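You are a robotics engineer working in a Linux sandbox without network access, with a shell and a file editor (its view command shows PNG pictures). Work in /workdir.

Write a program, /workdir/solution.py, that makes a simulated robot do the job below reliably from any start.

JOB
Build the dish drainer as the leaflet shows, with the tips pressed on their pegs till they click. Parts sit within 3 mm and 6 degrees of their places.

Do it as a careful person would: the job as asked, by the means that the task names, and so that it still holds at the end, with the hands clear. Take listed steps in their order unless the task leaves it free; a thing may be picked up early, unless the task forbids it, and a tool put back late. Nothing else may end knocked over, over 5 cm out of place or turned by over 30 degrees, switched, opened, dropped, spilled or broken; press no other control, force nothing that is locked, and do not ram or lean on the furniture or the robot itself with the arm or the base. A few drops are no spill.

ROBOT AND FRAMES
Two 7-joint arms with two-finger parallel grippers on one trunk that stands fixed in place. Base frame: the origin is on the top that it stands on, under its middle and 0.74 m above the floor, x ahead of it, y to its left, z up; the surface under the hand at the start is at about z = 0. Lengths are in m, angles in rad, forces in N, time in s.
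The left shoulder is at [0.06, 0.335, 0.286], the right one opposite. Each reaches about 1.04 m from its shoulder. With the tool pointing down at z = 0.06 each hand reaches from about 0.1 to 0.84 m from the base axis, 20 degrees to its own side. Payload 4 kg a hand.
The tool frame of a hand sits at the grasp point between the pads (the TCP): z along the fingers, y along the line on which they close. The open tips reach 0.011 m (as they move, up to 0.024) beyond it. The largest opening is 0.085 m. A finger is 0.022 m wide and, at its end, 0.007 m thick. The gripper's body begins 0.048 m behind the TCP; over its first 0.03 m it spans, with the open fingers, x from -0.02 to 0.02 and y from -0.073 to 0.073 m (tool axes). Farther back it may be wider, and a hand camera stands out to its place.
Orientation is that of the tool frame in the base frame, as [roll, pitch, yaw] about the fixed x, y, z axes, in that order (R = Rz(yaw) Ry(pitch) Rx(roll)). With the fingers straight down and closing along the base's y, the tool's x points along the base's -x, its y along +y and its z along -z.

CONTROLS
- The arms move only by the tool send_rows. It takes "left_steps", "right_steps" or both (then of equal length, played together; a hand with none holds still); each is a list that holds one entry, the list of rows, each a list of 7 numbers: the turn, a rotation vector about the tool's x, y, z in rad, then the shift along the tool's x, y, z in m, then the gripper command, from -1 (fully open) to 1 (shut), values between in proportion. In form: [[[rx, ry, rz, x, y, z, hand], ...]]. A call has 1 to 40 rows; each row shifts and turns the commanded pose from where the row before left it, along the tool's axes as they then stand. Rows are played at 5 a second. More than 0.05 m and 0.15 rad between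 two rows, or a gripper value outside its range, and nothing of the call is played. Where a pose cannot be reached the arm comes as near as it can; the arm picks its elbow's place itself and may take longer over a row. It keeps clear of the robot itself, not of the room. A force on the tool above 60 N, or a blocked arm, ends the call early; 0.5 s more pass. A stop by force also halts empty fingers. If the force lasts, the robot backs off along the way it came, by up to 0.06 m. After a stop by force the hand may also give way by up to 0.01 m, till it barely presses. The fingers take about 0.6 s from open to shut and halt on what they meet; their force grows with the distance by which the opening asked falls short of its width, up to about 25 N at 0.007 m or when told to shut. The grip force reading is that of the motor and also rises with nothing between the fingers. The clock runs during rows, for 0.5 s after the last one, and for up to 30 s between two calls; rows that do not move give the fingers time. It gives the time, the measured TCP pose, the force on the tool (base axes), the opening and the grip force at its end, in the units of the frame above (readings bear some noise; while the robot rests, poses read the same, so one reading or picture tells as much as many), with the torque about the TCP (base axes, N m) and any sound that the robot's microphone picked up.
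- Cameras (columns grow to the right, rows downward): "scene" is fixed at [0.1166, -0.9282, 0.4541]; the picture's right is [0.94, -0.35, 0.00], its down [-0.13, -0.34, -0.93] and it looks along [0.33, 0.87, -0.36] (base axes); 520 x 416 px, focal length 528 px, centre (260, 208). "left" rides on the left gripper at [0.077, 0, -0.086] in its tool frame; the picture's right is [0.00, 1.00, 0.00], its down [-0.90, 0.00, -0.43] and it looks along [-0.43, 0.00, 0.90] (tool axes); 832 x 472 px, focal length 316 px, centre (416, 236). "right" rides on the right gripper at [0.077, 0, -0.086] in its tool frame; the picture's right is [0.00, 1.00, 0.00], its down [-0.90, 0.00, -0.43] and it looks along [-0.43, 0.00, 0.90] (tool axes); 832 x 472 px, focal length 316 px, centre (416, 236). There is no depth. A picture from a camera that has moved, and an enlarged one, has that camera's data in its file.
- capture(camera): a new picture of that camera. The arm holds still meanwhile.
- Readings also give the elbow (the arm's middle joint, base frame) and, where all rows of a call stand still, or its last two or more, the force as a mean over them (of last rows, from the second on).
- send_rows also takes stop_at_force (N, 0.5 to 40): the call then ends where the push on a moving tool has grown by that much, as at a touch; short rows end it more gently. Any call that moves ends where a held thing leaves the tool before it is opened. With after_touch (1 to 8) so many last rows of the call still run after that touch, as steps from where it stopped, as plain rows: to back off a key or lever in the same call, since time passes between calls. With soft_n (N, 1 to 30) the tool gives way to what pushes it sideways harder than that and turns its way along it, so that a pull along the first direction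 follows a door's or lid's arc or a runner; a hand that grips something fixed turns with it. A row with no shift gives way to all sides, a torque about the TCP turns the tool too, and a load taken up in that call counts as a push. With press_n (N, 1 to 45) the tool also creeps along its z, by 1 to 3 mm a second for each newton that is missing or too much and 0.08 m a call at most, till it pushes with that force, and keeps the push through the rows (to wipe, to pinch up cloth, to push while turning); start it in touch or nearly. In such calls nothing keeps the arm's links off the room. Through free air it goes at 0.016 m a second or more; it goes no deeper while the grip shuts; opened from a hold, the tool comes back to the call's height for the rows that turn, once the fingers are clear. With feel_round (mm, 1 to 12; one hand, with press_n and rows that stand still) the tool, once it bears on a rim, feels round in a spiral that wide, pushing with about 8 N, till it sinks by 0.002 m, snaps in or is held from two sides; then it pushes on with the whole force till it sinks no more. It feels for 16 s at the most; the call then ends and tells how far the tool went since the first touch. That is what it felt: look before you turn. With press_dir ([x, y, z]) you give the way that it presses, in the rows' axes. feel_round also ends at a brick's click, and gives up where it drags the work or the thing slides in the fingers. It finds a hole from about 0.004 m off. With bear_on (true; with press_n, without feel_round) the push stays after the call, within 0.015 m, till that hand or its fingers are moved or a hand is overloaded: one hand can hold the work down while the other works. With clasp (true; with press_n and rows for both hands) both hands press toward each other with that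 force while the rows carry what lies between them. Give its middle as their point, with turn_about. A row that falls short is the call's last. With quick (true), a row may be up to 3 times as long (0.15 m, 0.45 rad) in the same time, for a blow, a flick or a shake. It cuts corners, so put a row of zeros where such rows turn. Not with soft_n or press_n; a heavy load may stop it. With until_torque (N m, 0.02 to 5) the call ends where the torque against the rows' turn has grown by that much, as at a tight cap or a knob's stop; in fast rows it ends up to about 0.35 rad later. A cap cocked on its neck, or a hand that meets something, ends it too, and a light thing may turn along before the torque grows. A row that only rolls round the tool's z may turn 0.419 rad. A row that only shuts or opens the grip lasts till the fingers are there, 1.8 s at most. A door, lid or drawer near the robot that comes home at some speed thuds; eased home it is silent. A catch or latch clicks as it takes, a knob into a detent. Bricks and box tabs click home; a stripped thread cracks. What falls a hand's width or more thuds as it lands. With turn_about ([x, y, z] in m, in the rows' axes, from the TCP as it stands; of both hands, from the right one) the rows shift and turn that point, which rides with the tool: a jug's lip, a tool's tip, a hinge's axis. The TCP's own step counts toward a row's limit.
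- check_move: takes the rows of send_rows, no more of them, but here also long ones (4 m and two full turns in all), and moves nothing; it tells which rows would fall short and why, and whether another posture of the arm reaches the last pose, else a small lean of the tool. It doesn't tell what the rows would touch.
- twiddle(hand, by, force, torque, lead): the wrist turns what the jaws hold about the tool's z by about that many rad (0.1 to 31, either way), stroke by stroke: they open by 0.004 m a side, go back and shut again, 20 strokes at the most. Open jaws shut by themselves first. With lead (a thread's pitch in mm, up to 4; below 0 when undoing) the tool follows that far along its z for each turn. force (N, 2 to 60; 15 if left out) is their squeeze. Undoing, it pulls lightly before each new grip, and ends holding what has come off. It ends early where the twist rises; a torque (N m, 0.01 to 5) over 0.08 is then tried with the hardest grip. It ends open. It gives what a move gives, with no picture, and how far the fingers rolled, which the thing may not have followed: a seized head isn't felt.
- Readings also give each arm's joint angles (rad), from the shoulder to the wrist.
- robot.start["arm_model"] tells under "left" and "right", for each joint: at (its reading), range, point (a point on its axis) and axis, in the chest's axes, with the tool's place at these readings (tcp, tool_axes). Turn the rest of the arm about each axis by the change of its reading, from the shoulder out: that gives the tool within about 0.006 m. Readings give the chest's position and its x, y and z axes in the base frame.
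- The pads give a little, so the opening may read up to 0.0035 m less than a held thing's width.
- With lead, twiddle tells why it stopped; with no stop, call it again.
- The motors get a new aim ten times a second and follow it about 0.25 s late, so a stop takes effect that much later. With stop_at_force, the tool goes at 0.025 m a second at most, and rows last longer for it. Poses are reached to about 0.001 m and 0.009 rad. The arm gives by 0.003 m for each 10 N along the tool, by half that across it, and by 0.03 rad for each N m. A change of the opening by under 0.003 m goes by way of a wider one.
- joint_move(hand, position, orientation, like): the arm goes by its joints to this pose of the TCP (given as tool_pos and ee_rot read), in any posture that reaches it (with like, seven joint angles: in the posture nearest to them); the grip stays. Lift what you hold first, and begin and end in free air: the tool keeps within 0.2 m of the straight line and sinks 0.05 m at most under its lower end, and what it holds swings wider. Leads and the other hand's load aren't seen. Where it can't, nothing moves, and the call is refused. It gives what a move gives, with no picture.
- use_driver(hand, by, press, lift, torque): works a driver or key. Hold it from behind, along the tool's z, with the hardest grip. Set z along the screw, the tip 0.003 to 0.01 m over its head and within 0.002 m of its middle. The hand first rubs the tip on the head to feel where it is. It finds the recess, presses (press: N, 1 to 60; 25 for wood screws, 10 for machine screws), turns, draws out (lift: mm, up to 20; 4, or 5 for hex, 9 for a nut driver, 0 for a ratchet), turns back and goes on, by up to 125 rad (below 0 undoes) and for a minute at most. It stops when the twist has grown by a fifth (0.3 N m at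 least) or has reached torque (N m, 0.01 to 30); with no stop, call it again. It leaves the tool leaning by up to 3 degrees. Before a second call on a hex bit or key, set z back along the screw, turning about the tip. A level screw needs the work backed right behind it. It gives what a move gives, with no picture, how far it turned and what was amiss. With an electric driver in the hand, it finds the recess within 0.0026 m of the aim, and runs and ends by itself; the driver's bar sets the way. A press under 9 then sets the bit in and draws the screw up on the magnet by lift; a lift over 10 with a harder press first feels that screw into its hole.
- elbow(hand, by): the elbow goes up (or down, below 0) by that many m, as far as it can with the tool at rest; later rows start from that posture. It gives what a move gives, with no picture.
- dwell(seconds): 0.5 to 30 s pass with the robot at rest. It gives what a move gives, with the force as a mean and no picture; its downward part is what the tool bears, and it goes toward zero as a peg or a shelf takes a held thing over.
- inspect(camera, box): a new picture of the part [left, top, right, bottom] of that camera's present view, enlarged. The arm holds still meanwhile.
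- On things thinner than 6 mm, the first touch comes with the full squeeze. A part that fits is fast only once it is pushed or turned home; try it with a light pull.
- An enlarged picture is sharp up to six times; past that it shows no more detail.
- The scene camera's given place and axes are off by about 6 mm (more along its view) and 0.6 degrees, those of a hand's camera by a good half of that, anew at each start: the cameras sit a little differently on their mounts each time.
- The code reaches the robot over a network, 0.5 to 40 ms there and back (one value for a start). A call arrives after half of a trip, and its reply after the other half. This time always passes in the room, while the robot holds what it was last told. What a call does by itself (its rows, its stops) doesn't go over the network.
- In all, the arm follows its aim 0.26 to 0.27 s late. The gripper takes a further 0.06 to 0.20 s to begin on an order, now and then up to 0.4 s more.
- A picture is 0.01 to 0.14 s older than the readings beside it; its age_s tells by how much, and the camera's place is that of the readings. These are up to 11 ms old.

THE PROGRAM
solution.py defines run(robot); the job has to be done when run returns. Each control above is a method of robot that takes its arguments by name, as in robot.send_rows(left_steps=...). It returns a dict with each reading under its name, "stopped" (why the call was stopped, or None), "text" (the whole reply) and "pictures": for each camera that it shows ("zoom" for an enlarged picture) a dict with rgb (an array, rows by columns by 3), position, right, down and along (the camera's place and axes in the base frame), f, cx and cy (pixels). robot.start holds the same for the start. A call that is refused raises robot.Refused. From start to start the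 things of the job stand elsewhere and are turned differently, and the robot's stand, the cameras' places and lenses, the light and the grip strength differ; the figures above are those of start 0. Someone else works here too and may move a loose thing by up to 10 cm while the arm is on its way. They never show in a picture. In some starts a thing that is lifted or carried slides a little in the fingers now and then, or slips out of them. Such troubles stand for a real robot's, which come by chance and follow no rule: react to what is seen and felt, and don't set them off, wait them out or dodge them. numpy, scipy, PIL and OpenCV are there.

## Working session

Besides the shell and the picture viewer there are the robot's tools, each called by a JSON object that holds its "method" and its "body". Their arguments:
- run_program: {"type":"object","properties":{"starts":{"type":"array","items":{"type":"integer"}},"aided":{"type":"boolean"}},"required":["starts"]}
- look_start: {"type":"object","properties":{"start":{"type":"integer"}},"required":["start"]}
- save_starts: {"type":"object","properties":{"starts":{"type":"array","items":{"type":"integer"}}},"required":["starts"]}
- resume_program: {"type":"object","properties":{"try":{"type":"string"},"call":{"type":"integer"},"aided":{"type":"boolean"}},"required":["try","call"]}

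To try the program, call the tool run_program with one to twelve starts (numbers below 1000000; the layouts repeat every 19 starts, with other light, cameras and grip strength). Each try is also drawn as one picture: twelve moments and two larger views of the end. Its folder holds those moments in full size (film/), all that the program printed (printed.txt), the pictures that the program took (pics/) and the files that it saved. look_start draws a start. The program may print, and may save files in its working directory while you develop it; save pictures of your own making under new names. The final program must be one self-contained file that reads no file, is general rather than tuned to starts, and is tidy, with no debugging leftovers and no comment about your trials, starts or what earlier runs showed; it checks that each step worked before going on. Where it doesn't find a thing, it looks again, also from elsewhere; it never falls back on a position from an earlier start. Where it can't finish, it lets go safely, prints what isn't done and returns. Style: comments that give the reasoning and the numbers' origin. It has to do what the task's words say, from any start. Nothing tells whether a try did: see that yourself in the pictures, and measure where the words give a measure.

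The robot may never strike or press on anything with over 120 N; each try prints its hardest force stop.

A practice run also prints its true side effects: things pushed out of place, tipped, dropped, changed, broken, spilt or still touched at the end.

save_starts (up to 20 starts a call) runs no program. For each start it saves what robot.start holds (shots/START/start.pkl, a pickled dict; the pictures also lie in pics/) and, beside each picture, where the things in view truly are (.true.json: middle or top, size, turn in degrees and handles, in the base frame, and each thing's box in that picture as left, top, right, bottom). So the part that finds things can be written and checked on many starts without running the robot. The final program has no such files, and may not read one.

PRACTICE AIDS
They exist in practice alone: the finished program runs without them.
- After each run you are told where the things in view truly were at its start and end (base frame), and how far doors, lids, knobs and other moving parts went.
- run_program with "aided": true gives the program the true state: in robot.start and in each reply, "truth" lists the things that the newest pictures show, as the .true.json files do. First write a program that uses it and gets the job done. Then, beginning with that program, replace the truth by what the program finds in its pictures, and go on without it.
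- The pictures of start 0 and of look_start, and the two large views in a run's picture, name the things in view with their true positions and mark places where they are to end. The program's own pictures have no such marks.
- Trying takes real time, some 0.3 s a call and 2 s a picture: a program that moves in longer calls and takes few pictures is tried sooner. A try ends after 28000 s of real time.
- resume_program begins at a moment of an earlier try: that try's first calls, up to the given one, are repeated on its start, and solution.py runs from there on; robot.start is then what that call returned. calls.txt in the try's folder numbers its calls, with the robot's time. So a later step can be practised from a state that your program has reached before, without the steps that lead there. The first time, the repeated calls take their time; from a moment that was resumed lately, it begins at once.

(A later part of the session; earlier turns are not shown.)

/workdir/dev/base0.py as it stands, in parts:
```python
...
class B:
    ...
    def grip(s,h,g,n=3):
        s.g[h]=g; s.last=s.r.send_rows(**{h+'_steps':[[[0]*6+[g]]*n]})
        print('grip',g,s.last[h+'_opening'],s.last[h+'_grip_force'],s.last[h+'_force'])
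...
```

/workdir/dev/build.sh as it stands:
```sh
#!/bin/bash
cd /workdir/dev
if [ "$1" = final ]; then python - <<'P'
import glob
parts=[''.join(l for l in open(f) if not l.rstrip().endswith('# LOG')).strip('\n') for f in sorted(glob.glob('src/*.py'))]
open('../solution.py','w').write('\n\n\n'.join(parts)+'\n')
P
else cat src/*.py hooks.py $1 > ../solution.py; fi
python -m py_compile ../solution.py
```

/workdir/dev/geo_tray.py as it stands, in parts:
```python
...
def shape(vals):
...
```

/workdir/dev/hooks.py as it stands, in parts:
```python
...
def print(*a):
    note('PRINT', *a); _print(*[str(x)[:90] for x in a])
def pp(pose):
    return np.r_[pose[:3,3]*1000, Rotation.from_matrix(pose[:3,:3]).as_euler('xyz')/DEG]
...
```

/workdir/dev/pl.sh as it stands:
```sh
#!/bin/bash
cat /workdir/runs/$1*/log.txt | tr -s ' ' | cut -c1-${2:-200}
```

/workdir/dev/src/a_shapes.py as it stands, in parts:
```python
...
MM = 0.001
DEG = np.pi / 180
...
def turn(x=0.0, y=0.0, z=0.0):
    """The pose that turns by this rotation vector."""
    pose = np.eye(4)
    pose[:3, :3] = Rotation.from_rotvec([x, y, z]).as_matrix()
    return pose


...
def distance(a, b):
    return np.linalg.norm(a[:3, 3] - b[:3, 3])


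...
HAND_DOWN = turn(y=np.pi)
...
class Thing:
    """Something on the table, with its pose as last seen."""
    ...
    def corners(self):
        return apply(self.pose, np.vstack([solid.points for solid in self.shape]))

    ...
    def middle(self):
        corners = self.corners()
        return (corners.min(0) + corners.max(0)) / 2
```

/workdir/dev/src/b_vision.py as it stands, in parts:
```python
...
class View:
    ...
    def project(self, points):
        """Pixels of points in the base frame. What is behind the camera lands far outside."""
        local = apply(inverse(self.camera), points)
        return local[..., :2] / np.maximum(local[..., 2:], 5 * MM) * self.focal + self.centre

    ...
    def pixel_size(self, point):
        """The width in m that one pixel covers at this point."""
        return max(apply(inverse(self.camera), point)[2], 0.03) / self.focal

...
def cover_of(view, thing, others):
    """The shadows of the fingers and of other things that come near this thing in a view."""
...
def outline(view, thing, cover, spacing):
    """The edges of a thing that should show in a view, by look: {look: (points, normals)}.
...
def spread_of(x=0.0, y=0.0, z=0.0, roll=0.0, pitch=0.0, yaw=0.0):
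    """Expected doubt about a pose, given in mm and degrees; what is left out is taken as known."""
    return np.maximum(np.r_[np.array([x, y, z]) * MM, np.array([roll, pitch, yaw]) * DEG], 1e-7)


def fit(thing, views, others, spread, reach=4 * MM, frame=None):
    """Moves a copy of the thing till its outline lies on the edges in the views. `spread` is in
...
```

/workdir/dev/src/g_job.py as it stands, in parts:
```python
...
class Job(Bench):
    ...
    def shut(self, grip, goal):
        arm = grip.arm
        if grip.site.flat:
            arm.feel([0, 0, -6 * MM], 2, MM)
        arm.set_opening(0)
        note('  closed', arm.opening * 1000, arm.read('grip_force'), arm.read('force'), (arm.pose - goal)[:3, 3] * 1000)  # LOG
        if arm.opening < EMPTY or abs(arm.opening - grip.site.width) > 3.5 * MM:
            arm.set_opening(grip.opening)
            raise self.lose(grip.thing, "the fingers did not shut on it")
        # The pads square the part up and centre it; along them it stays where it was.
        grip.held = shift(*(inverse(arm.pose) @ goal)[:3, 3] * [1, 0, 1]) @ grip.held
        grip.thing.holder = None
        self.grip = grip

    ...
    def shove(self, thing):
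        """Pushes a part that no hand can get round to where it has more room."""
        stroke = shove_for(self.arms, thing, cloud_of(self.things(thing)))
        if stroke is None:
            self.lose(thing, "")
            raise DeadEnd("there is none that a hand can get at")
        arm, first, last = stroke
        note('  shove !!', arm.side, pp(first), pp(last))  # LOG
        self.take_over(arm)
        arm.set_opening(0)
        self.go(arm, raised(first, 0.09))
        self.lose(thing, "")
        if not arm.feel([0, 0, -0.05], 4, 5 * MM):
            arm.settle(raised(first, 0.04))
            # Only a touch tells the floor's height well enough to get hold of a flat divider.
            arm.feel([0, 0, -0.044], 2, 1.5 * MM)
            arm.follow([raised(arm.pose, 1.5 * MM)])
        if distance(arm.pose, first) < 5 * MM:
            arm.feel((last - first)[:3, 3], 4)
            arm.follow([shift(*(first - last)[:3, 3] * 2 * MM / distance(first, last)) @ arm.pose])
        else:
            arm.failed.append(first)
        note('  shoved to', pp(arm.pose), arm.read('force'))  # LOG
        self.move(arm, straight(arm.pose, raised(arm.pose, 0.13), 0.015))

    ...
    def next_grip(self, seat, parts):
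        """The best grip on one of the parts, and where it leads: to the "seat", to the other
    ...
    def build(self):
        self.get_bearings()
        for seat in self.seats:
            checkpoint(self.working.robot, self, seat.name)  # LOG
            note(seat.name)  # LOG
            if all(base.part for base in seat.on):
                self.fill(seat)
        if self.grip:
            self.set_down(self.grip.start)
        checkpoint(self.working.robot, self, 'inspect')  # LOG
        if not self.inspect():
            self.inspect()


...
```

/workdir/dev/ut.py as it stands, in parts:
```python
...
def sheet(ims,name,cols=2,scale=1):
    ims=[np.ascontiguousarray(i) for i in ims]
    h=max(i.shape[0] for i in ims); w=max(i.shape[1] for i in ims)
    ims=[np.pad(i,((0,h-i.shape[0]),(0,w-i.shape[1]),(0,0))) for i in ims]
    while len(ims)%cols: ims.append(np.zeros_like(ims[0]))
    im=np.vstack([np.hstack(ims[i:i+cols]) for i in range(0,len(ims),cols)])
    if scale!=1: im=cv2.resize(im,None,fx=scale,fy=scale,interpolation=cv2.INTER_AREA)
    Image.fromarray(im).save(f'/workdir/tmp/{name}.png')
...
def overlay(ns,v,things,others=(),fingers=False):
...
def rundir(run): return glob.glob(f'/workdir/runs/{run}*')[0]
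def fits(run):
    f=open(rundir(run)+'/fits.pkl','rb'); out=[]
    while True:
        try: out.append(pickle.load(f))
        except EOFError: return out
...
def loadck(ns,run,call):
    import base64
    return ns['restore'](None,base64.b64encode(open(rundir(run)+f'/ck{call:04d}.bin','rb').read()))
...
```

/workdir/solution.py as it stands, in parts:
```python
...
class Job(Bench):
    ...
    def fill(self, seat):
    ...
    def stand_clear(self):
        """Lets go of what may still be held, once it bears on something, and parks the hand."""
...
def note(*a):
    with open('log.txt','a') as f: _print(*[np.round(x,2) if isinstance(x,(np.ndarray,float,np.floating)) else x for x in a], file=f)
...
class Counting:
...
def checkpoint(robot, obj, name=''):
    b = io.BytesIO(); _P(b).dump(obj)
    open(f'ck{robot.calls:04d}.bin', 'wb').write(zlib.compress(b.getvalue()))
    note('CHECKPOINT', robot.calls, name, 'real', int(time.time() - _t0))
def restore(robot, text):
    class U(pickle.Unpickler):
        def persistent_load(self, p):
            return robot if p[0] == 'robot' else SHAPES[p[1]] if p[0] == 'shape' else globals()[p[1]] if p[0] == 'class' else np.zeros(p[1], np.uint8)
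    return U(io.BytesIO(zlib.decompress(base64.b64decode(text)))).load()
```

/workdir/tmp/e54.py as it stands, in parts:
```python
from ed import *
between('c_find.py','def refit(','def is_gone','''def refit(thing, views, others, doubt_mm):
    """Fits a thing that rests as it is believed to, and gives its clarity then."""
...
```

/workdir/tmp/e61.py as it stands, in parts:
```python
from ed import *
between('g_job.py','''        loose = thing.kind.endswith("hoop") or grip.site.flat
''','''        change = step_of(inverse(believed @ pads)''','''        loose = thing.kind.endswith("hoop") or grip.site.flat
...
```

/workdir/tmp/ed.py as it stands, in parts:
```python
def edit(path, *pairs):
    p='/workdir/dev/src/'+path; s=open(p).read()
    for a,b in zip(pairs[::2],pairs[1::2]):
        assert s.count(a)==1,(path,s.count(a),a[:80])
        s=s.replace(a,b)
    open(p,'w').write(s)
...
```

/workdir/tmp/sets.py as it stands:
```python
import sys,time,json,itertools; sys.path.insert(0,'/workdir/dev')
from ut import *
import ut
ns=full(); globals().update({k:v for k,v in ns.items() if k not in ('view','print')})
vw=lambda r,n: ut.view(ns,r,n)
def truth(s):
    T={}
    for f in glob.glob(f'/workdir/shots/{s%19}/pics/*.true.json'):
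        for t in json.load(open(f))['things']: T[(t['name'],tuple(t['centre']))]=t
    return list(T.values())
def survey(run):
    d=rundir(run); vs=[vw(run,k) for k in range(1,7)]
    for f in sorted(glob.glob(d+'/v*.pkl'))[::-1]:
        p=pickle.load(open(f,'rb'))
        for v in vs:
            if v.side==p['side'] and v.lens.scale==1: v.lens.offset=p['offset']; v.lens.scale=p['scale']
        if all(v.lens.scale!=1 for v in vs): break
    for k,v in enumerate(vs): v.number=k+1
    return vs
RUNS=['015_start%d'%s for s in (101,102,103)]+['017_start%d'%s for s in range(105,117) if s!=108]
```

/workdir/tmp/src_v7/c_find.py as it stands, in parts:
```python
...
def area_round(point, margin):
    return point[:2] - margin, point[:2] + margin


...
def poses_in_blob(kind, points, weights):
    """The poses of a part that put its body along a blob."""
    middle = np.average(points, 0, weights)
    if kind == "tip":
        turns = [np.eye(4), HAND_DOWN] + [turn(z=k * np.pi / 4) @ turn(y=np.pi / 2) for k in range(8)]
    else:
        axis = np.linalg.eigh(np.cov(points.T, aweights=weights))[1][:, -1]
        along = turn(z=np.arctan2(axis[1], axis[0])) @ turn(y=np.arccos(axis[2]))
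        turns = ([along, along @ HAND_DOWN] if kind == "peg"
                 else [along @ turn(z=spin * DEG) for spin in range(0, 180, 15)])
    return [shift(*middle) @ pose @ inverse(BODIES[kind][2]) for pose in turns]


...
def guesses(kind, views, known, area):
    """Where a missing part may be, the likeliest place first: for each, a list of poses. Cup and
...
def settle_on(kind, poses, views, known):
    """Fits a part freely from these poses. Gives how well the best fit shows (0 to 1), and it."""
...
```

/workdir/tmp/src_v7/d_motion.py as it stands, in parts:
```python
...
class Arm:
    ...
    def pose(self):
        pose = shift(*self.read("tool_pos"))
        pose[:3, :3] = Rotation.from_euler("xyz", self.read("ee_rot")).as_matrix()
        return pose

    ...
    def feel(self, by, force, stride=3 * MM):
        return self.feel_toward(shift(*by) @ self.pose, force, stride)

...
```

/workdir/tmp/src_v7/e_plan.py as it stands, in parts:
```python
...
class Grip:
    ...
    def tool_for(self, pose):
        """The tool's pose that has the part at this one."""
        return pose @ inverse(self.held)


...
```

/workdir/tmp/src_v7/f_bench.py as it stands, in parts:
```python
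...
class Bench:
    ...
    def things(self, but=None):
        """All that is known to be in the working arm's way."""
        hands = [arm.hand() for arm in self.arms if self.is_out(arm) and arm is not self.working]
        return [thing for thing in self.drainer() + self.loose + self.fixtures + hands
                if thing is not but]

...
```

View /workdir/tmp/a.png

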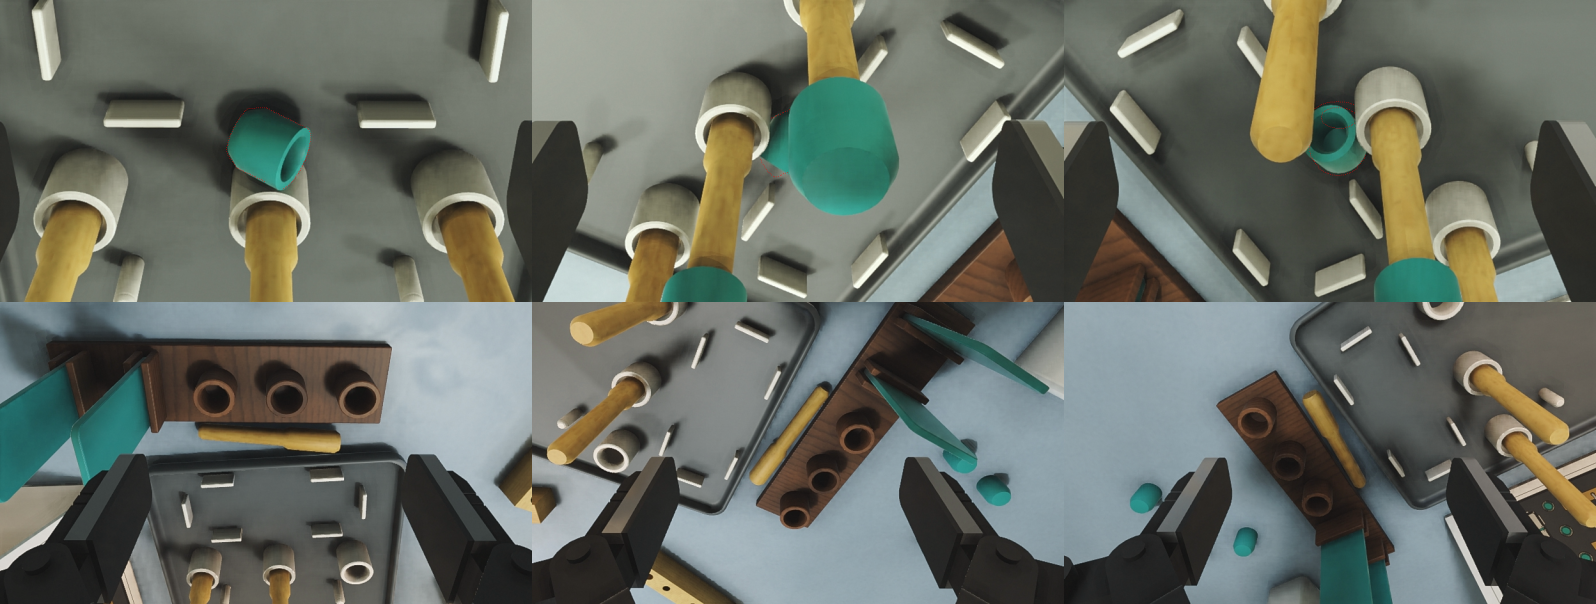

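```bash
cd /workdir/tmp; cat > t55.py <<'E'
from sets import *
ims=[]
r='024_start169'; F=[f for f in fits(r) if f['kind']=='tip' and f['views']==[110,111,112]]
t=Thing('tip',F[-1]['result'][0]); oth=[Thing(*o) for o in F[-1]['others'] if o[0] not in ('robot','hand')]
vs=[vw(r,n) for n in (110,111,112)]
def show(t):
  for v in vs:
    p=v.project(t.middle()); s=0.022/v.pixel_size(t.middle()); k=200/s
    M=np.float32([[k,0,200-p[0]*k],[0,k,170-p[1]*k]])
    im=cv2.warpAffine((255*(v.rgb/255)**0.6).astype(np.uint8),M,(400,340),flags=cv2.INTER_CUBIC)
    for look,(P,nn) in outline(v,t,cover_of(v,t,oth),2).items():
        for q in v.project(P)@M[:,:2].T+M[:,2]: cv2.circle(im,(int(q[0]),int(q[1])),1,(255,0,0),-1)
    ims.append(im)
show(t)
for f in F: print(pp(f['start']).round(1),pp(f['result'][0]).round(1),np.round(f['result'][1:],2))
for v in vs: print(v.side,pp(v.tool).round(1))
for o in oth:
    if o.kind in('peg','tray'): print(o.kind,pp(o.pose).round(1),[np.round(pp(fit(o,[v],oth,spread_of(2,2),3*MM)[0])-pp(o.pose),1)[:2] for v in vs])
sheet(ims,'a',3)
E
python t55.py 2>&1 | grep -v Warn | cut -c1-170
```

```text
[ 416.5 -120.8    9.9    0.     0.     0. ] [ 416.9 -120.     7.6   -2.1   -0.    -0. ] [0.43 0.1 ]
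[ 415.7 -119.7    9.     0.     0.     0. ] [ 415.8 -119.2    9.9   -2.6   -2.6    0. ] [0.31 0.15]
[ 415.7 -119.7   29.   180.     0.   180. ] [ 415.1 -119.2   25.9  179.9    3.8 -179.9] [0.2  0.21]
[ 405.7 -119.7   19.    -0.    90.     0. ] [ 405.6 -120.7   21.4  179.9   78.5 -178.8] [0.39 0.2 ]
[ 408.7 -126.7   19.   -45.    90.     0. ] [ 408.6 -128.4   19.5 -178.6   89.  -136. ] [0.32 0.18]
[ 415.7 -129.7   19.   -90.    90.     0. ] [ 416.  -126.5   19.5 -179.7   87.6  -89.9] [0.23 0.16]
[ 422.8 -126.7   19.  -135.    90.     0. ] [ 422.8 -124.5   17.1   -1.4   89.   137.8] [0.24 0.17]
[ 425.7 -119.7   19.  -180.    90.     0. ] [ 423.1 -119.8   18.5   -1.4   84.7 -176.7] [0.27 0.16]
[ 422.8 -112.6   19.   135.    90.     0. ] [ 422.  -113.3   18.  -178.9   89.3   44.4] [0.29 0.15]
[ 415.7 -109.7   19.    90.    90.     0. ] [ 416.2 -109.1   18.7   -2.    87.5  -88.4] [0.27 0.15]
[ 408.7 -112.6   19.    45.    90.     0. ] [ 408.2 -113.3   18.5  174.9   87.9  140.2] [0.49 0.17]
[ 408.2 -113.3   18.5  174.9   87.9  140.2] [ 407.8 -113.8   18.3  166.1   88.7  135.2] [0.52 0.17]
[ 401.6 -108.7   18.8  174.9   87.9  140.2] [ 400.6 -109.5   18.8    3.7   87.6  -30. ] [0.15 0.16]
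[ 414.8 -117.8   18.2  174.9   87.9  140.2] [ 408.5 -113.4   19.1  178.6   83.8  143.5] [0.42 0.18]
[ 393.4 -103.    19.1  174.9   87.9  140.2] [ 391.4 -105.4   19.5  174.1   82.7  143.6] [0.12 0.17]
[ 423.  -123.5   17.8  174.9   87.9  140.2] [ 422.3 -125.2   17.6  174.8   85.5  144.8] [0.09 0.18]
[ 407.8 -113.8   10.4  -90.    85.5 -121. ] [ 406.6 -113.2   10.4  -90.    85.5 -121.2] [0.14 0.09]
[ 407.8 -113.8   18.9  -90.    85.5 -121. ] [ 407.8 -114.4   18.9  -90.    85.5 -120.8] [0.44 0.17]
right [ 416.6 -180.7  116.7  179.7   -0.1  -89.3]
right [467.7 -90.6 113.3 179.6   0.1  30.8]
right [ 363.2  -92.9  114.6 -179.9    0.1  150.8]
tray [415.1 -20.9   0.1   0.   -0.  -90. ] [array([0.1, 0.2]), array([0.2, 0.1]), array([-0.2,  0.2])]
peg [476.2 -97.    8.6  -0.   -0.  -45. ] [array([ 0.7, -0.2]), array([1. , 0.2]), array([0.3, 0.1])]
peg [415.2 -96.    8.6  -0.   -0.  -59.9] [array([-0.5, -1.2]), array([-0.4, -0.8]), array([-0.6, -0.8])]
peg [352.5 -97.    8.6  -0.   -0.  -45.5] [array([ 0.5, -0.4]), array([0.8, 0.3]), array([0. , 0.3])]
```

View /workdir/tmp/a.png

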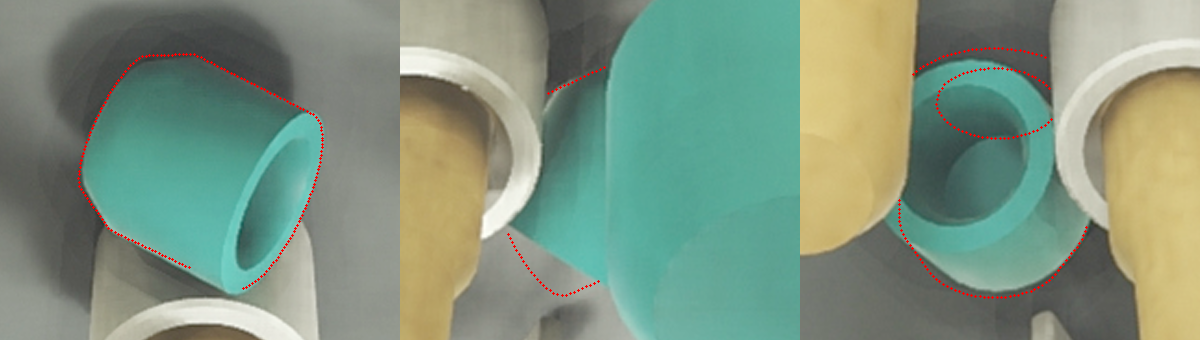

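```bash
cd /workdir/tmp; cat > e62.py <<'E'
from ed import *
edit('c_find.py','''        turns = [np.eye(4), HAND_DOWN] + [turn(z=k * np.pi / 4) @ turn(y=np.pi / 2) for k in range(8)]
''','''        # It stands on either end, lies on its side, or rests on its bevel of 28 degrees.
        turns = [np.eye(4), HAND_DOWN] + [turn(z=yaw * DEG) @ turn(y=pitch * DEG)
                                          for yaw in range(0, 360, 45) for pitch in (90, 118)]
''')
E
python e62.py; cat > t56.py <<'E'
from sets import *
r='024_start169'
job=loadck(ns,r,474)
for vv in ((110,111,112),(119,120,121),(135,136,137)):
    vs=[vw(r,n) for n in vv]
    for v,n in zip(vs,vv): v.number=n
    g=guesses('tip',vs,job.things(),area_round(np.array([.416,-.119,0]),0.035))
    t0=time.time(); value,t=settle_on('tip',g[0],vs,job.things()); print(value,time.time()-t0,t.middle())
job.loose.append(t); seat=[s for s in job.seats if s.name=='tip 3'][0]
t0=time.time(); grip,to=job.next_grip(seat,[t]); print(time.time()-t0,to,grip and (grip.cost,pp(grip.tool_for(grip.start))))
E
python t56.py 2>&1 | grep -v Warn | cut -c1-170
```

```text
    settle tip [ 407.81 -118.78   25.11 -173.36   57.69  179.5 ] 0.72 0.7 low 7.73 False [110, 111, 112]
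    settle tip [ 406.41 -117.91   16.3  -155.89   59.63 -165.54] 0.19 0.07 low 0.0 False [110, 111, 112]
    settle tip [ 407.07 -117.96   24.8  -155.89   59.63 -164.89] 0.56 0.66 low 8.5 False [110, 111, 112]
0.7099960787661677 0.9326560497283936 [ 0.4155 -0.1197  0.0208]
    settle tip [ 408.03 -119.5    25.28 -174.87   56.59  179.52] 0.68 0.74 low 7.63 False [119, 120, 121]
    settle tip [ 406.52 -119.02   16.31 -155.92   59.63 -164.36] 0.16 0.08 low 0.0 False [119, 120, 121]
    settle tip [ 407.01 -118.72   24.81 -155.92   59.63 -163.44] 0.58 0.66 low 8.5 False [119, 120, 121]
0.7130455942129639 0.9022665023803711 [ 0.4157 -0.1202  0.0208]
    settle tip [ 407.85 -118.89   25.4  -173.61   57.34  179.49] 0.62 0.74 low 7.94 False [135, 136, 137]
    settle tip [ 405.81 -118.27   16.31 -155.9    59.63 -165.24] 0.21 0.04 low -0.0 False [135, 136, 137]
    settle tip [ 407.13 -118.04   24.81 -155.9    59.63 -164.26] 0.66 0.67 low 8.5 False [135, 136, 137]
0.6825118696705992 0.9143850803375244 [ 0.4155 -0.1198  0.0211]
37.68696451187134 table (np.float64(27.352495782429315), array([ 415.9361, -137.4994,   39.134 ,  143.3182,    2.4532,  141.8833]))
```

```bash
cd /workdir/tmp; cat > e63.py <<'E'
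from ed import *
edit('g_job.py','''            arm.feel([0, 0, -6 * MM], 2, MM)
''','''            arm.feel(7 * MM * arm.pose[:3, 2], 2, MM)
''','''        if distance(arm.pose, first) < 5 * MM:
''','''        # Fingertips that have met a rim beside the part may still be low enough to push it.
        if distance(arm.pose, first) < max(5 * MM, 0.6 * np.ptp(thing.corners()[:, 2])):
''')
E
python e63.py; cd ..; cat dev/ck.sh; dev/pl.sh 024_start168 | grep CHECK | sed -n 10,16p;  dev/pl.sh 024_start166 | grep CHECK | head -12
```

```text
#!/bin/bash
# ck.sh RUN CALL : appends the checkpoint to solution.py
f=$(ls /workdir/runs/$1*/ck$(printf %04d $2).bin)
echo "CK_CALL=$2" >> /workdir/solution.py
echo "CK='$(base64 -w0 $f)'" >> /workdir/solution.py
CHECKPOINT 476 hoop 1 real 1027
CHECKPOINT 494 trouble real 1049
CHECKPOINT 524 trouble real 1130
CHECKPOINT 561 trouble real 1215
CHECKPOINT 598 trouble real 1325
CHECKPOINT 633 trouble real 1430
CHECKPOINT 669 trouble real 1543
CHECKPOINT 52 peg 1 real 122
CHECKPOINT 69 trouble real 157
CHECKPOINT 115 peg 2 real 215
CHECKPOINT 130 trouble real 236
CHECKPOINT 176 peg 3 real 310
CHECKPOINT 245 trouble real 454
CHECKPOINT 301 trouble real 561
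CHECKPOINT 301 tip 1 real 561
CHECKPOINT 334 trouble real 628
CHECKPOINT 416 tip 2 real 771
CHECKPOINT 429 trouble real 791
CHECKPOINT 472 tip 3 real 852
```

```bash
cd /workdir; cat > dev/again.py <<'E'

# ---- practice only: goes on from a checkpoint and fills the seats that are named ----
import traceback
def run(robot):
    robot = Counting(robot, CK_CALL); job = restore(robot, CK)
    job.state.update({k: v for k, v in robot.start.items() if k in job.state})
    try:
        for seat in job.seats:
            if seat.name in ONLY:
                note(seat.name); job.fill(seat)
        job.stand_clear()
    except Exception: note(traceback.format_exc()); print('CRASH')
    print('done:', *[s.name for s in job.seats if s.done])
E
dev/build.sh again.py; echo "ONLY=('peg 3',)" >> solution.py; dev/ck.sh 024_start166 176
```

```text
(no output)
```

{"method": "resume_program", "body": {"try": "024_start166", "call": 176}}

```text
start 166: the program ran to its end; ended at 533 s after 130 calls; force stops 0; side effects: none; picture: runs/025_start166/film.png
truly, at the start (base frame, m): drainer rail middle [0.224, 0.1, 0.011], turned 111.0 degrees; drainer rail middle [0.183, -0.193, 0.011], turned -115.0 degrees; tall plate hoop middle [0.397, 0.323, 0.064], turned -81.0 degrees; tall plate hoop middle [0.355, 0.317, 0.064], turned -81.0 degrees; tall plate hoop middle [0.438, 0.33, 0.064], turned -81.0 degrees; low plate hoop middle [0.312, 0.31, 0.046], turned -81.0 degrees; low plate hoop middle [0.271, 0.303, 0.046], turned -81.0 degrees; glass peg middle [0.356, -0.199, 0.058], turned 86.0 degrees; glass peg middle [0.401, -0.203, 0.058], turned 86.0 degrees; glass peg middle [0.446, -0.206, 0.058], turned 86.0 degrees; cutlery cup middle [0.601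, -0.317, 0.04], turned 87.0 degrees; cup divider middle [0.491, -0.21, 0.054], turned -94.0 degrees; cup divider middle [0.535, -0.213, 0.054], turned -94.0 degrees; peg tip middle [0.366, -0.342, 0.01], turned 73.0 degrees; peg tip middle [0.444, -0.353, 0.01], turned -137.0 degrees; peg tip middle [0.459, -0.303, 0.01], turned -41.0 degrees
truly, at the end (base frame, m): drainer rail middle [0.224, 0.1, 0.011], turned 111.0 degrees; drainer rail middle [0.183, -0.193, 0.011], turned -115.0 degrees; tall plate hoop middle [0.397, 0.323, 0.064], turned -81.0 degrees; tall plate hoop middle [0.355, 0.317, 0.064], turned -81.0 degrees; tall plate hoop middle [0.438, 0.33, 0.064], turned -81.0 degrees; low plate hoop middle [0.312, 0.31, 0.046], turned -81.0 degrees; low plate hoop middle [0.271, 0.303, 0.046], turned -81.0 degrees; glass peg middle [0.51, -0.172, 0.007], turned -87.0 degrees; glass peg middle [0.477, -0.045, 0.058], turned 90.0 degrees; glass peg middle [0.415, -0.046, 0.058], turned 105.0 degrees; cutlery cup middle [0.601, -0.317, 0.04], turned 87.0 degrees; cup divider middle [0.491, -0.21, 0.054], turned -94.0 degrees; cup divider middle [0.535, -0.213, 0.054], turned -94.0 degrees; peg tip middle [0.366, -0.342, 0.01], turned 73.0 degrees; peg tip middle [0.444, -0.353, 0.01], turned -137.0 degrees; peg tip middle [0.459, -0.303, 0.01], turned -41.0 degrees
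peg 3: there is none that a hand can get at
peg 3: there is none that a hand can get at
done: peg 1 peg 2
```

```bash
cd /workdir; dev/pl.sh 025 150 | grep -v 'settle\|there' ; cd tmp; cat > t57.py <<'E'
from sets import *
r='025_start166'
fs=sorted(glob.glob(rundir(r)+'/v*.pkl')); print(len(fs))
sheet([cv2.resize(vw(r,n).rgb.astype(np.uint8),(532,302),interpolation=cv2.INTER_AREA) for n in range(len(fs)-2,len(fs)+1)],'a',3)
E
python t57.py
```

```text
peg 3
 shove !! left [ 348.48 -158.86 25.08 -180. 0. -95. ] [ 384.34 -161.99 25.08 -180. 0. -95. ]
 shoved to [ 383.1 -162.1 26.1 -179.97 -0.29 -94.88] [ 0.9 0.6 -0.4]
 shove !! left [ 380.3 -160.22 25.07 -180. 0. -95. ] [ 416.17 -163.36 25.07 -180. 0. -95. ]
 shoved to [ 414.5 -163.5 25.6 -179.91 0.11 -94.71] [ 1. -0.9 -0.2]
 shove !! left [ 412.49 -163.31 24.88 -180. 0. -95. ] [ 448.35 -166.45 24.88 -180. 0. -95. ]
 shoved to [ 446.7 -166.3 25.5 -179.91 -0.4 -95. ] [-0.2 0.7 -0.3]
 by joints !! [-1.56 0.73 -1.68 1.53 0.3 1.64 1.47]
CHECKPOINT 283 trouble real 393
CHECKPOINT 304 trouble real 427
PRINT done: peg 1 peg 2
24
```

View /workdir/tmp/a.png

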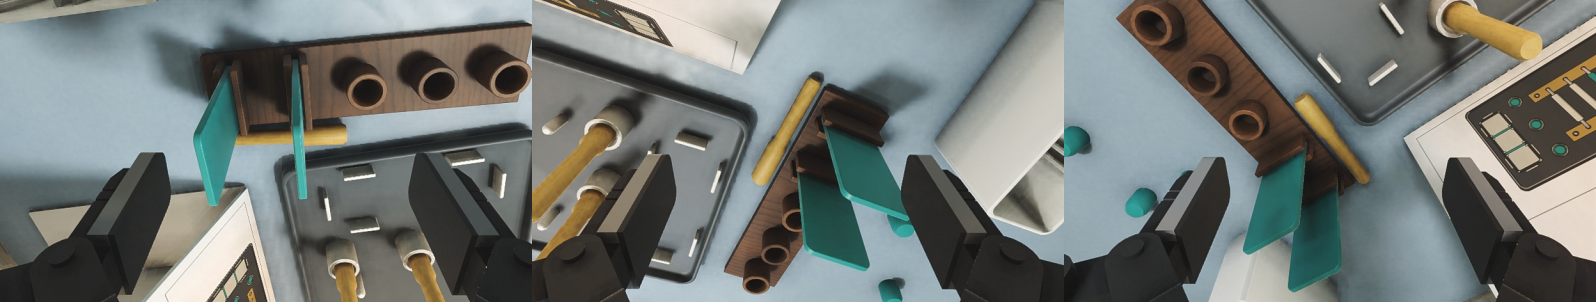

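```bash
cd /workdir/tmp; cat > e64.py <<'E'
from ed import *
edit('g_job.py','''        for seat in self.seats:
            checkpoint(self.working.robot, self, seat.name)  # LOG
            note(seat.name)  # LOG
''','''        # A part that had to be left out may have room once the others are gone: hence twice.
        for seat in self.seats * 2:
            if not seat.part: checkpoint(self.working.robot, self, seat.name); note(seat.name)  # LOG
''')
E
python e64.py; cd ..; dev/build.sh again.py; echo "ONLY=('tip 3',)" >> solution.py; dev/ck.sh 024_start169 474
```

```text
(no output)
```

{"method": "resume_program", "body": {"try": "024_start169", "call": 474}}

```text
start 169: the program ran to its end; ended at 1045 s after 122 calls; force stops 0; side effects: none; picture: runs/026_start169/film.png
truly, at the start (base frame, m): drainer rail middle [0.191, -0.207, 0.011], turned -125.0 degrees; tall plate hoop middle [0.459, 0.281, 0.064], turned -117.0 degrees; tall plate hoop middle [0.422, 0.301, 0.064], turned -117.0 degrees; tall plate hoop middle [0.496, 0.262, 0.064], turned -117.0 degrees; low plate hoop middle [0.383, 0.321, 0.046], turned -117.0 degrees; low plate hoop middle [0.346, 0.34, 0.046], turned -117.0 degrees; glass peg middle [0.312, -0.256, 0.058], turned 91.0 degrees; glass peg middle [0.357, -0.256, 0.058], turned 91.0 degrees; glass peg middle [0.402, -0.255, 0.058], turned 91.0 degrees; cutlery cup middle [0.531, -0.364, 0.04], turned 69.0 degrees; cup divider middle [0.447, -0.255, 0.054], turned -89.0 degrees; cup divider middle [0.491, -0.254, 0.054], turned -89.0 degrees; peg tip middle [0.365, -0.319, 0.01], turned 81.0 degrees; peg tip middle [0.353, -0.386, 0.01], turned 124.0 degrees; peg tip middle [0.47, -0.447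, 0.01], turned 165.0 degrees; drainer base middle [0.415, -0.02, 0.015], turned -90.0 degrees
truly, at the end (base frame, m): drainer rail middle [0.15, 0.073, 0.011], turned 53.0 degrees; drainer rail middle [0.191, -0.207, 0.011], turned -125.0 degrees; tall plate hoop middle [0.459, 0.281, 0.064], turned -117.0 degrees; tall plate hoop middle [0.422, 0.301, 0.064], turned -117.0 degrees; tall plate hoop middle [0.496, 0.262, 0.064], turned -117.0 degrees; low plate hoop middle [0.383, 0.321, 0.046], turned -117.0 degrees; low plate hoop middle [0.346, 0.34, 0.046], turned -117.0 degrees; glass peg middle [0.354, -0.095, 0.058], turned 98.0 degrees; glass peg middle [0.415, -0.095, 0.058], turned 114.0 degrees; glass peg middle [0.477, -0.095, 0.058], turned 147.0 degrees; cutlery cup middle [0.531, -0.364, 0.04], turned 69.0 degrees; cup divider middle [0.447, -0.255, 0.054], turned -90.0 degrees; cup divider middle [0.491, -0.255, 0.054], turned -90.0 degrees; peg tip middle [0.354, -0.095, 0.105], turned 44.0 degrees; peg tip middle [0.415, -0.095, 0.105], turned -176.0 degrees; peg tip middle [0.477, -0.095, 0.105], turned 28.0 degrees
tip 3: the fingers did not shut on it
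done: peg 1 peg 2 peg 3 tip 1 tip 2 tip 3
```

```bash
cd /workdir; dev/pl.sh 026 150 | grep -v 'settle\|there\|sink\|base\|drainer' | head -40; dev/build.sh again.py; echo "ONLY=('hoop 1',)" >> solution.py; dev/ck.sh 024_start168 494
```

```text
tip 3
 leads to table
 grip left cost 27.55 site [0. 0. 9.] 27.5 0.0 [ 416.53 -137.87 39.01 143.49 2.15 143.31] [232.27 1.81 34.9 180. 45. 30. ] 802.8
 pre-pick [-0.95 -0.65 -0.75 -0.16 0.16 0.15]
 closed 16.7 44.9 [ 1.2 -3.3 1.1] [ 1.97 -2.3 2.37]
PRINT tip 3: the fingers did not shut on it
CHECKPOINT 507 trouble real 843
 leads to table
 grip left cost 28.13 site [0. 0. 9.] 27.5 0.0 [ 416.53 -138.53 39. 142.75 3.44 146.98] [232.27 1.81 34.9 180. 45. 30. ] 895.5
 pre-pick [-0.8 -0.21 -0.67 -0.07 0.07 0.06]
 closed 19.6 44.7 [0.9 0.6 0.5] [-0.24 -0.1 -0.1 ]
 held [-0.17 -0.62 0.71 0. 0.91 0.18] 0.73 0.11 17 
 grip left cost 9.12 site [0. 0. 9.] 33.0 0.0 [ 220.8 -7.29 25.85 -180. 45. -146.97] [ 356.34 -81.6 110.61 -180. -45. -105.67] 999.6
 pre-pick [ 0.02 0.41 -0.36 -0.05 0. 0. ]
 closed 20.8 45.1 [-0.8 1. 1.4] [ 1.03 0.04 -0.87]
 held [ 0.2 -0.06 0.5 0. 0.27 -0.12] 0.77 0.07 26 
 held [-0.6 0.09 -0.06 -0. -0.69 -0.09] 0.87 0.07 27 
 heard snap
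PRINT done: peg 1 peg 2 peg 3 tip 1 tip 2 tip 3
```

{"method": "resume_program", "body": {"try": "024_start168", "call": 494}}

```text
start 168: the program ran to its end; ended at 2271 s after 555 calls; force stops 0; side effects: none; picture: runs/027_start168/film.png
truly, at the start (base frame, m): drainer rail middle [0.196, 0.13, 0.011], turned -41.0 degrees; drainer rail middle [0.121, -0.152, 0.011], turned 44.0 degrees; tall plate hoop middle [0.442, 0.407, 0.064], turned -84.0 degrees; tall plate hoop middle [0.4, 0.403, 0.064], turned -84.0 degrees; tall plate hoop middle [0.484, 0.411, 0.064], turned -84.0 degrees; low plate hoop middle [0.357, 0.399, 0.046], turned -84.0 degrees; low plate hoop middle [0.315, 0.394, 0.046], turned -84.0 degrees; glass peg middle [0.367, -0.105, 0.058], turned 87.0 degrees; glass peg middle [0.412, -0.107, 0.058], turned 87.0 degrees; glass peg middle [0.457, -0.109, 0.058], turned 87.0 degrees; cutlery cup middle [0.393, -0.264, 0.04], turned 170.0 degrees; cup divider middle [0.502, -0.111, 0.054], turned -93.0 degrees; cup divider middle [0.546, -0.112, 0.054], turned -93.0 degrees; peg tip middle [0.313, -0.082, 0.01], turned -42.0 degrees; peg tip middle [0.29, -0.27, 0.01], turned -41.0 degrees; dish drainer leaflet middle [0.643, 0.166, 0.133], turned -85.0 degrees
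truly, at the end (base frame, m): drainer rail middle [0.365, 0.187, 0.019], turned -90.0 degrees; drainer rail middle [0.465, 0.189, 0.019], turned 90.0 degrees; tall plate hoop middle [0.415, 0.224, 0.064], turned -179.0 degrees; tall plate hoop middle [0.415, 0.188, 0.064], turned -179.0 degrees; tall plate hoop middle [0.415, 0.261, 0.064], turned 1.0 degrees; low plate hoop middle [0.357, 0.399, 0.046], turned -84.0 degrees; low plate hoop middle [0.415, 0.152, 0.046], turned 1.0 degrees; glass peg middle [0.367, -0.105, 0.058], turned 87.0 degrees; glass peg middle [0.412, -0.107, 0.058], turned 87.0 degrees; glass peg middle [0.457, -0.109, 0.058], turned 87.0 degrees; cutlery cup middle [0.393, -0.264, 0.04], turned 170.0 degrees; cup divider middle [0.502, -0.111, 0.054], turned -93.0 degrees; cup divider middle [0.546, -0.112, 0.054], turned -93.0 degrees; peg tip middle [0.16, 0.005, 0.01], turned -177.0 degrees; peg tip middle [0.313, -0.082, 0.01], turned -42.0 degrees; peg tip middle [0.29, -0.27, 0.01], turned -41.0 degrees
hoop 1: it is not where it was
hoop 1: it is not where it was
hoop 1: the fingers met something on their way to it
hoop 1: the fingers did not shut on it
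hoop 1: the fingers did not shut on it
hoop 1: the tall hoop that is missing was not found
done: rail 1 rail 2 hoop 4 hoop 3 hoop 2 hoop 1
```

```bash
cd /workdir; dev/pl.sh 027 150 | grep -v 'settle\|there\|sink\|base\|drainer\|outline' | head -60; dev/build.sh
```

```text
hoop 1
 by joints !! [ 1.19 0.57 1.83 1.83 -0.55 1.49 -1.14]
 leads to hand
 grip right cost 11.59 site [-50. 0. 50.] 18.0 0.0 [ 589.7 55.49 99.24 -180. -5.84 -89.3 ] [447.72 -70.48 212.7 167.33 45. -90. ] 963.4
 pre-pick [ 1.01 0.92 -0.37 1.2 -1.31 0.17]
PRINT hoop 1: it is not where it was
CHECKPOINT 522 trouble real 775
 leads to hand
 grip right cost 11.53 site [-50. 0. 50.] 18.0 0.0 [ 589.94 55.44 99.55 -180. -5.73 -89.13] [447.64 -70.49 212.71 167.59 45. -90. ] 1038.6
 pre-pick [ 1.38 1.16 -0.97 1.36 -1.5 0.19]
PRINT hoop 1: it is not where it was
CHECKPOINT 551 trouble real 846
 leads to hand
 grip right cost 11.59 site [-50. 0. 50.] 18.0 0.0 [ 588.94 56.63 100.65 -180. -8.17 -91.15] [447.53 -70.51 212.73 167.9 45. -90. ] 1114.6
 pre-pick [-1.56 -1.42 0.15 -0.25 0.27 -0.05]
 blocked !! [ 0.02 3.41 19.48]
PRINT hoop 1: the fingers met something on their way to it
CHECKPOINT 584 trouble real 929
 leads to hand
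 grip right cost 14.92 site [-50. 0. 50.] 18.0 0.0 [581.31 49.31 91.62 144.06 12.24 85.75] [ 453.3 -56.18 194.97 -173.04 -30.13 92.54] 1221.1
 pre-pick [ 1.1 -0.88 -0.24 -0.15 0.15 -0. ]
 closed 0.0 18.4 [-0.1 -0.8 1.3] [1.04 0.98 0.48]
PRINT hoop 1: the fingers did not shut on it
CHECKPOINT 630 trouble real 1036
 leads to hand
 grip right cost 18.23 site [-50. 0. 50.] 18.0 0.0 [584.63 53.93 84.78 141.04 24.2 77.1 ] [ 451.65 -53.41 198.7 -176.96 -15.05 92.15] 1304.7
 pre-pick [-0.89 -0.76 -0.02 -0.01 0.01 -0. ]
 closed 0.1 13.4 [ 0.8 -0.2 2.7] [ 0.02 -0.52 0.25]
PRINT hoop 1: the fingers did not shut on it
CHECKPOINT 665 trouble real 1119
 by joints !! [ 0.99 0.94 1.51 1.39 -0.94 1.62 -1.26]
PRINT hoop 1: the tall hoop that is missing was not found
CHECKPOINT 830 trouble real 1628
 by joints !! [ 2.48 -0.66 1.7 1.42 0.31 1.33 0.89]
 leads to table
 grip left cost 13.06 site [ 0. 0. 105.] 24.0 0.0 [544.14 102.85 48.23 180. -37.78 5.43] [ 224.55 83.96 24.79 -179.24 0. -150. ] 2085.5
 pre-pick [-0.71 -0.13 -0.13 -0.07 0.1 -0. ]
 closed 12.4 22.8 [0.3 1.3 0.8] [ 4.43 1.27 -5.46]
 held [-0.46 -0.14 -1.75 1.91 -1.68 -0.79] 0.34 0.43 126 
 leads to hand
 grip right cost 8.72 site [-50. 0. 70.] 18.0 0.0 [ 164.04 90.32 25.19 -180. 1.74 120.17] [ 450. -39.01 209.51 -180. 45. -90. ] 2175.7
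 pre-pick [-1.14 0.48 0.81 0. 0.54 0.02]
 closed 5.9 21.1 [0.5 0.5 0. ] [ 0.45 1.11 -1. ]
 held [-1.13 -0.79 -0.18 -3.56 -1.36 -0.26] 0.61 0.43 135 !!
 taker left cost 4.59 site [ 0. 0. 105.] [400.39 7.49 226.65 136.63 -2.52 -2.86] [415.14 259.96 123.27 180. 0. 0.98] 2220.9
 held [ 0.53 0.7 -0. -0.21 1.04 0.05] 0.94 0.29 136 
 closed 12.2 22.6 [-0.6 0.5 0.7] [-1.02 0.42 0.53]
 held [ 0.22 0.1 -0.07 0.13 0.74 -0.08] 0.82 0.29 137 
 held [-0.04 0.05 -0.49 -0.12 -0.53 0.04] 0.84 0.29 138 
 placed hoop 1 [ 0.2 0.17 -0.11 1.2 0.3 0.56] miss 2.08 0.95 0.31 
PRINT done: rail 1 rail 2 hoop 4 hoop 3 hoop 2 hoop 1
```

```bash
cd /workdir/tmp; cat > t58.py <<'E'
from sets import *
r='024_start168'
F=[f for f in fits(r) if f['kind']=='tall hoop']
ims=[]
for n in (121,122,123,117,124,125):
    f=[f for f in F if n in f['views']]; f=max(f,key=lambda f:f['result'][1]*f['result'][2])
    v=vw(r,n); v.rgb=255*(v.rgb/255)**0.8
    im=overlay(ns,v,[Thing('tall hoop',f['result'][0])],[])
    k=min(532/im.shape[1],340/im.shape[0]); ims.append(cv2.resize(im,None,fx=k,fy=k,interpolation=cv2.INTER_AREA))
print([(o[0],pp(o[1]).round(0)) for o in f['others'] if o[0]=='leaflet'])
sheet(ims,'a',3)
E
python t58.py
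```

```text
[('leaflet', array([551., 159.,   0.,   0.,   0.,   4.]))]
```

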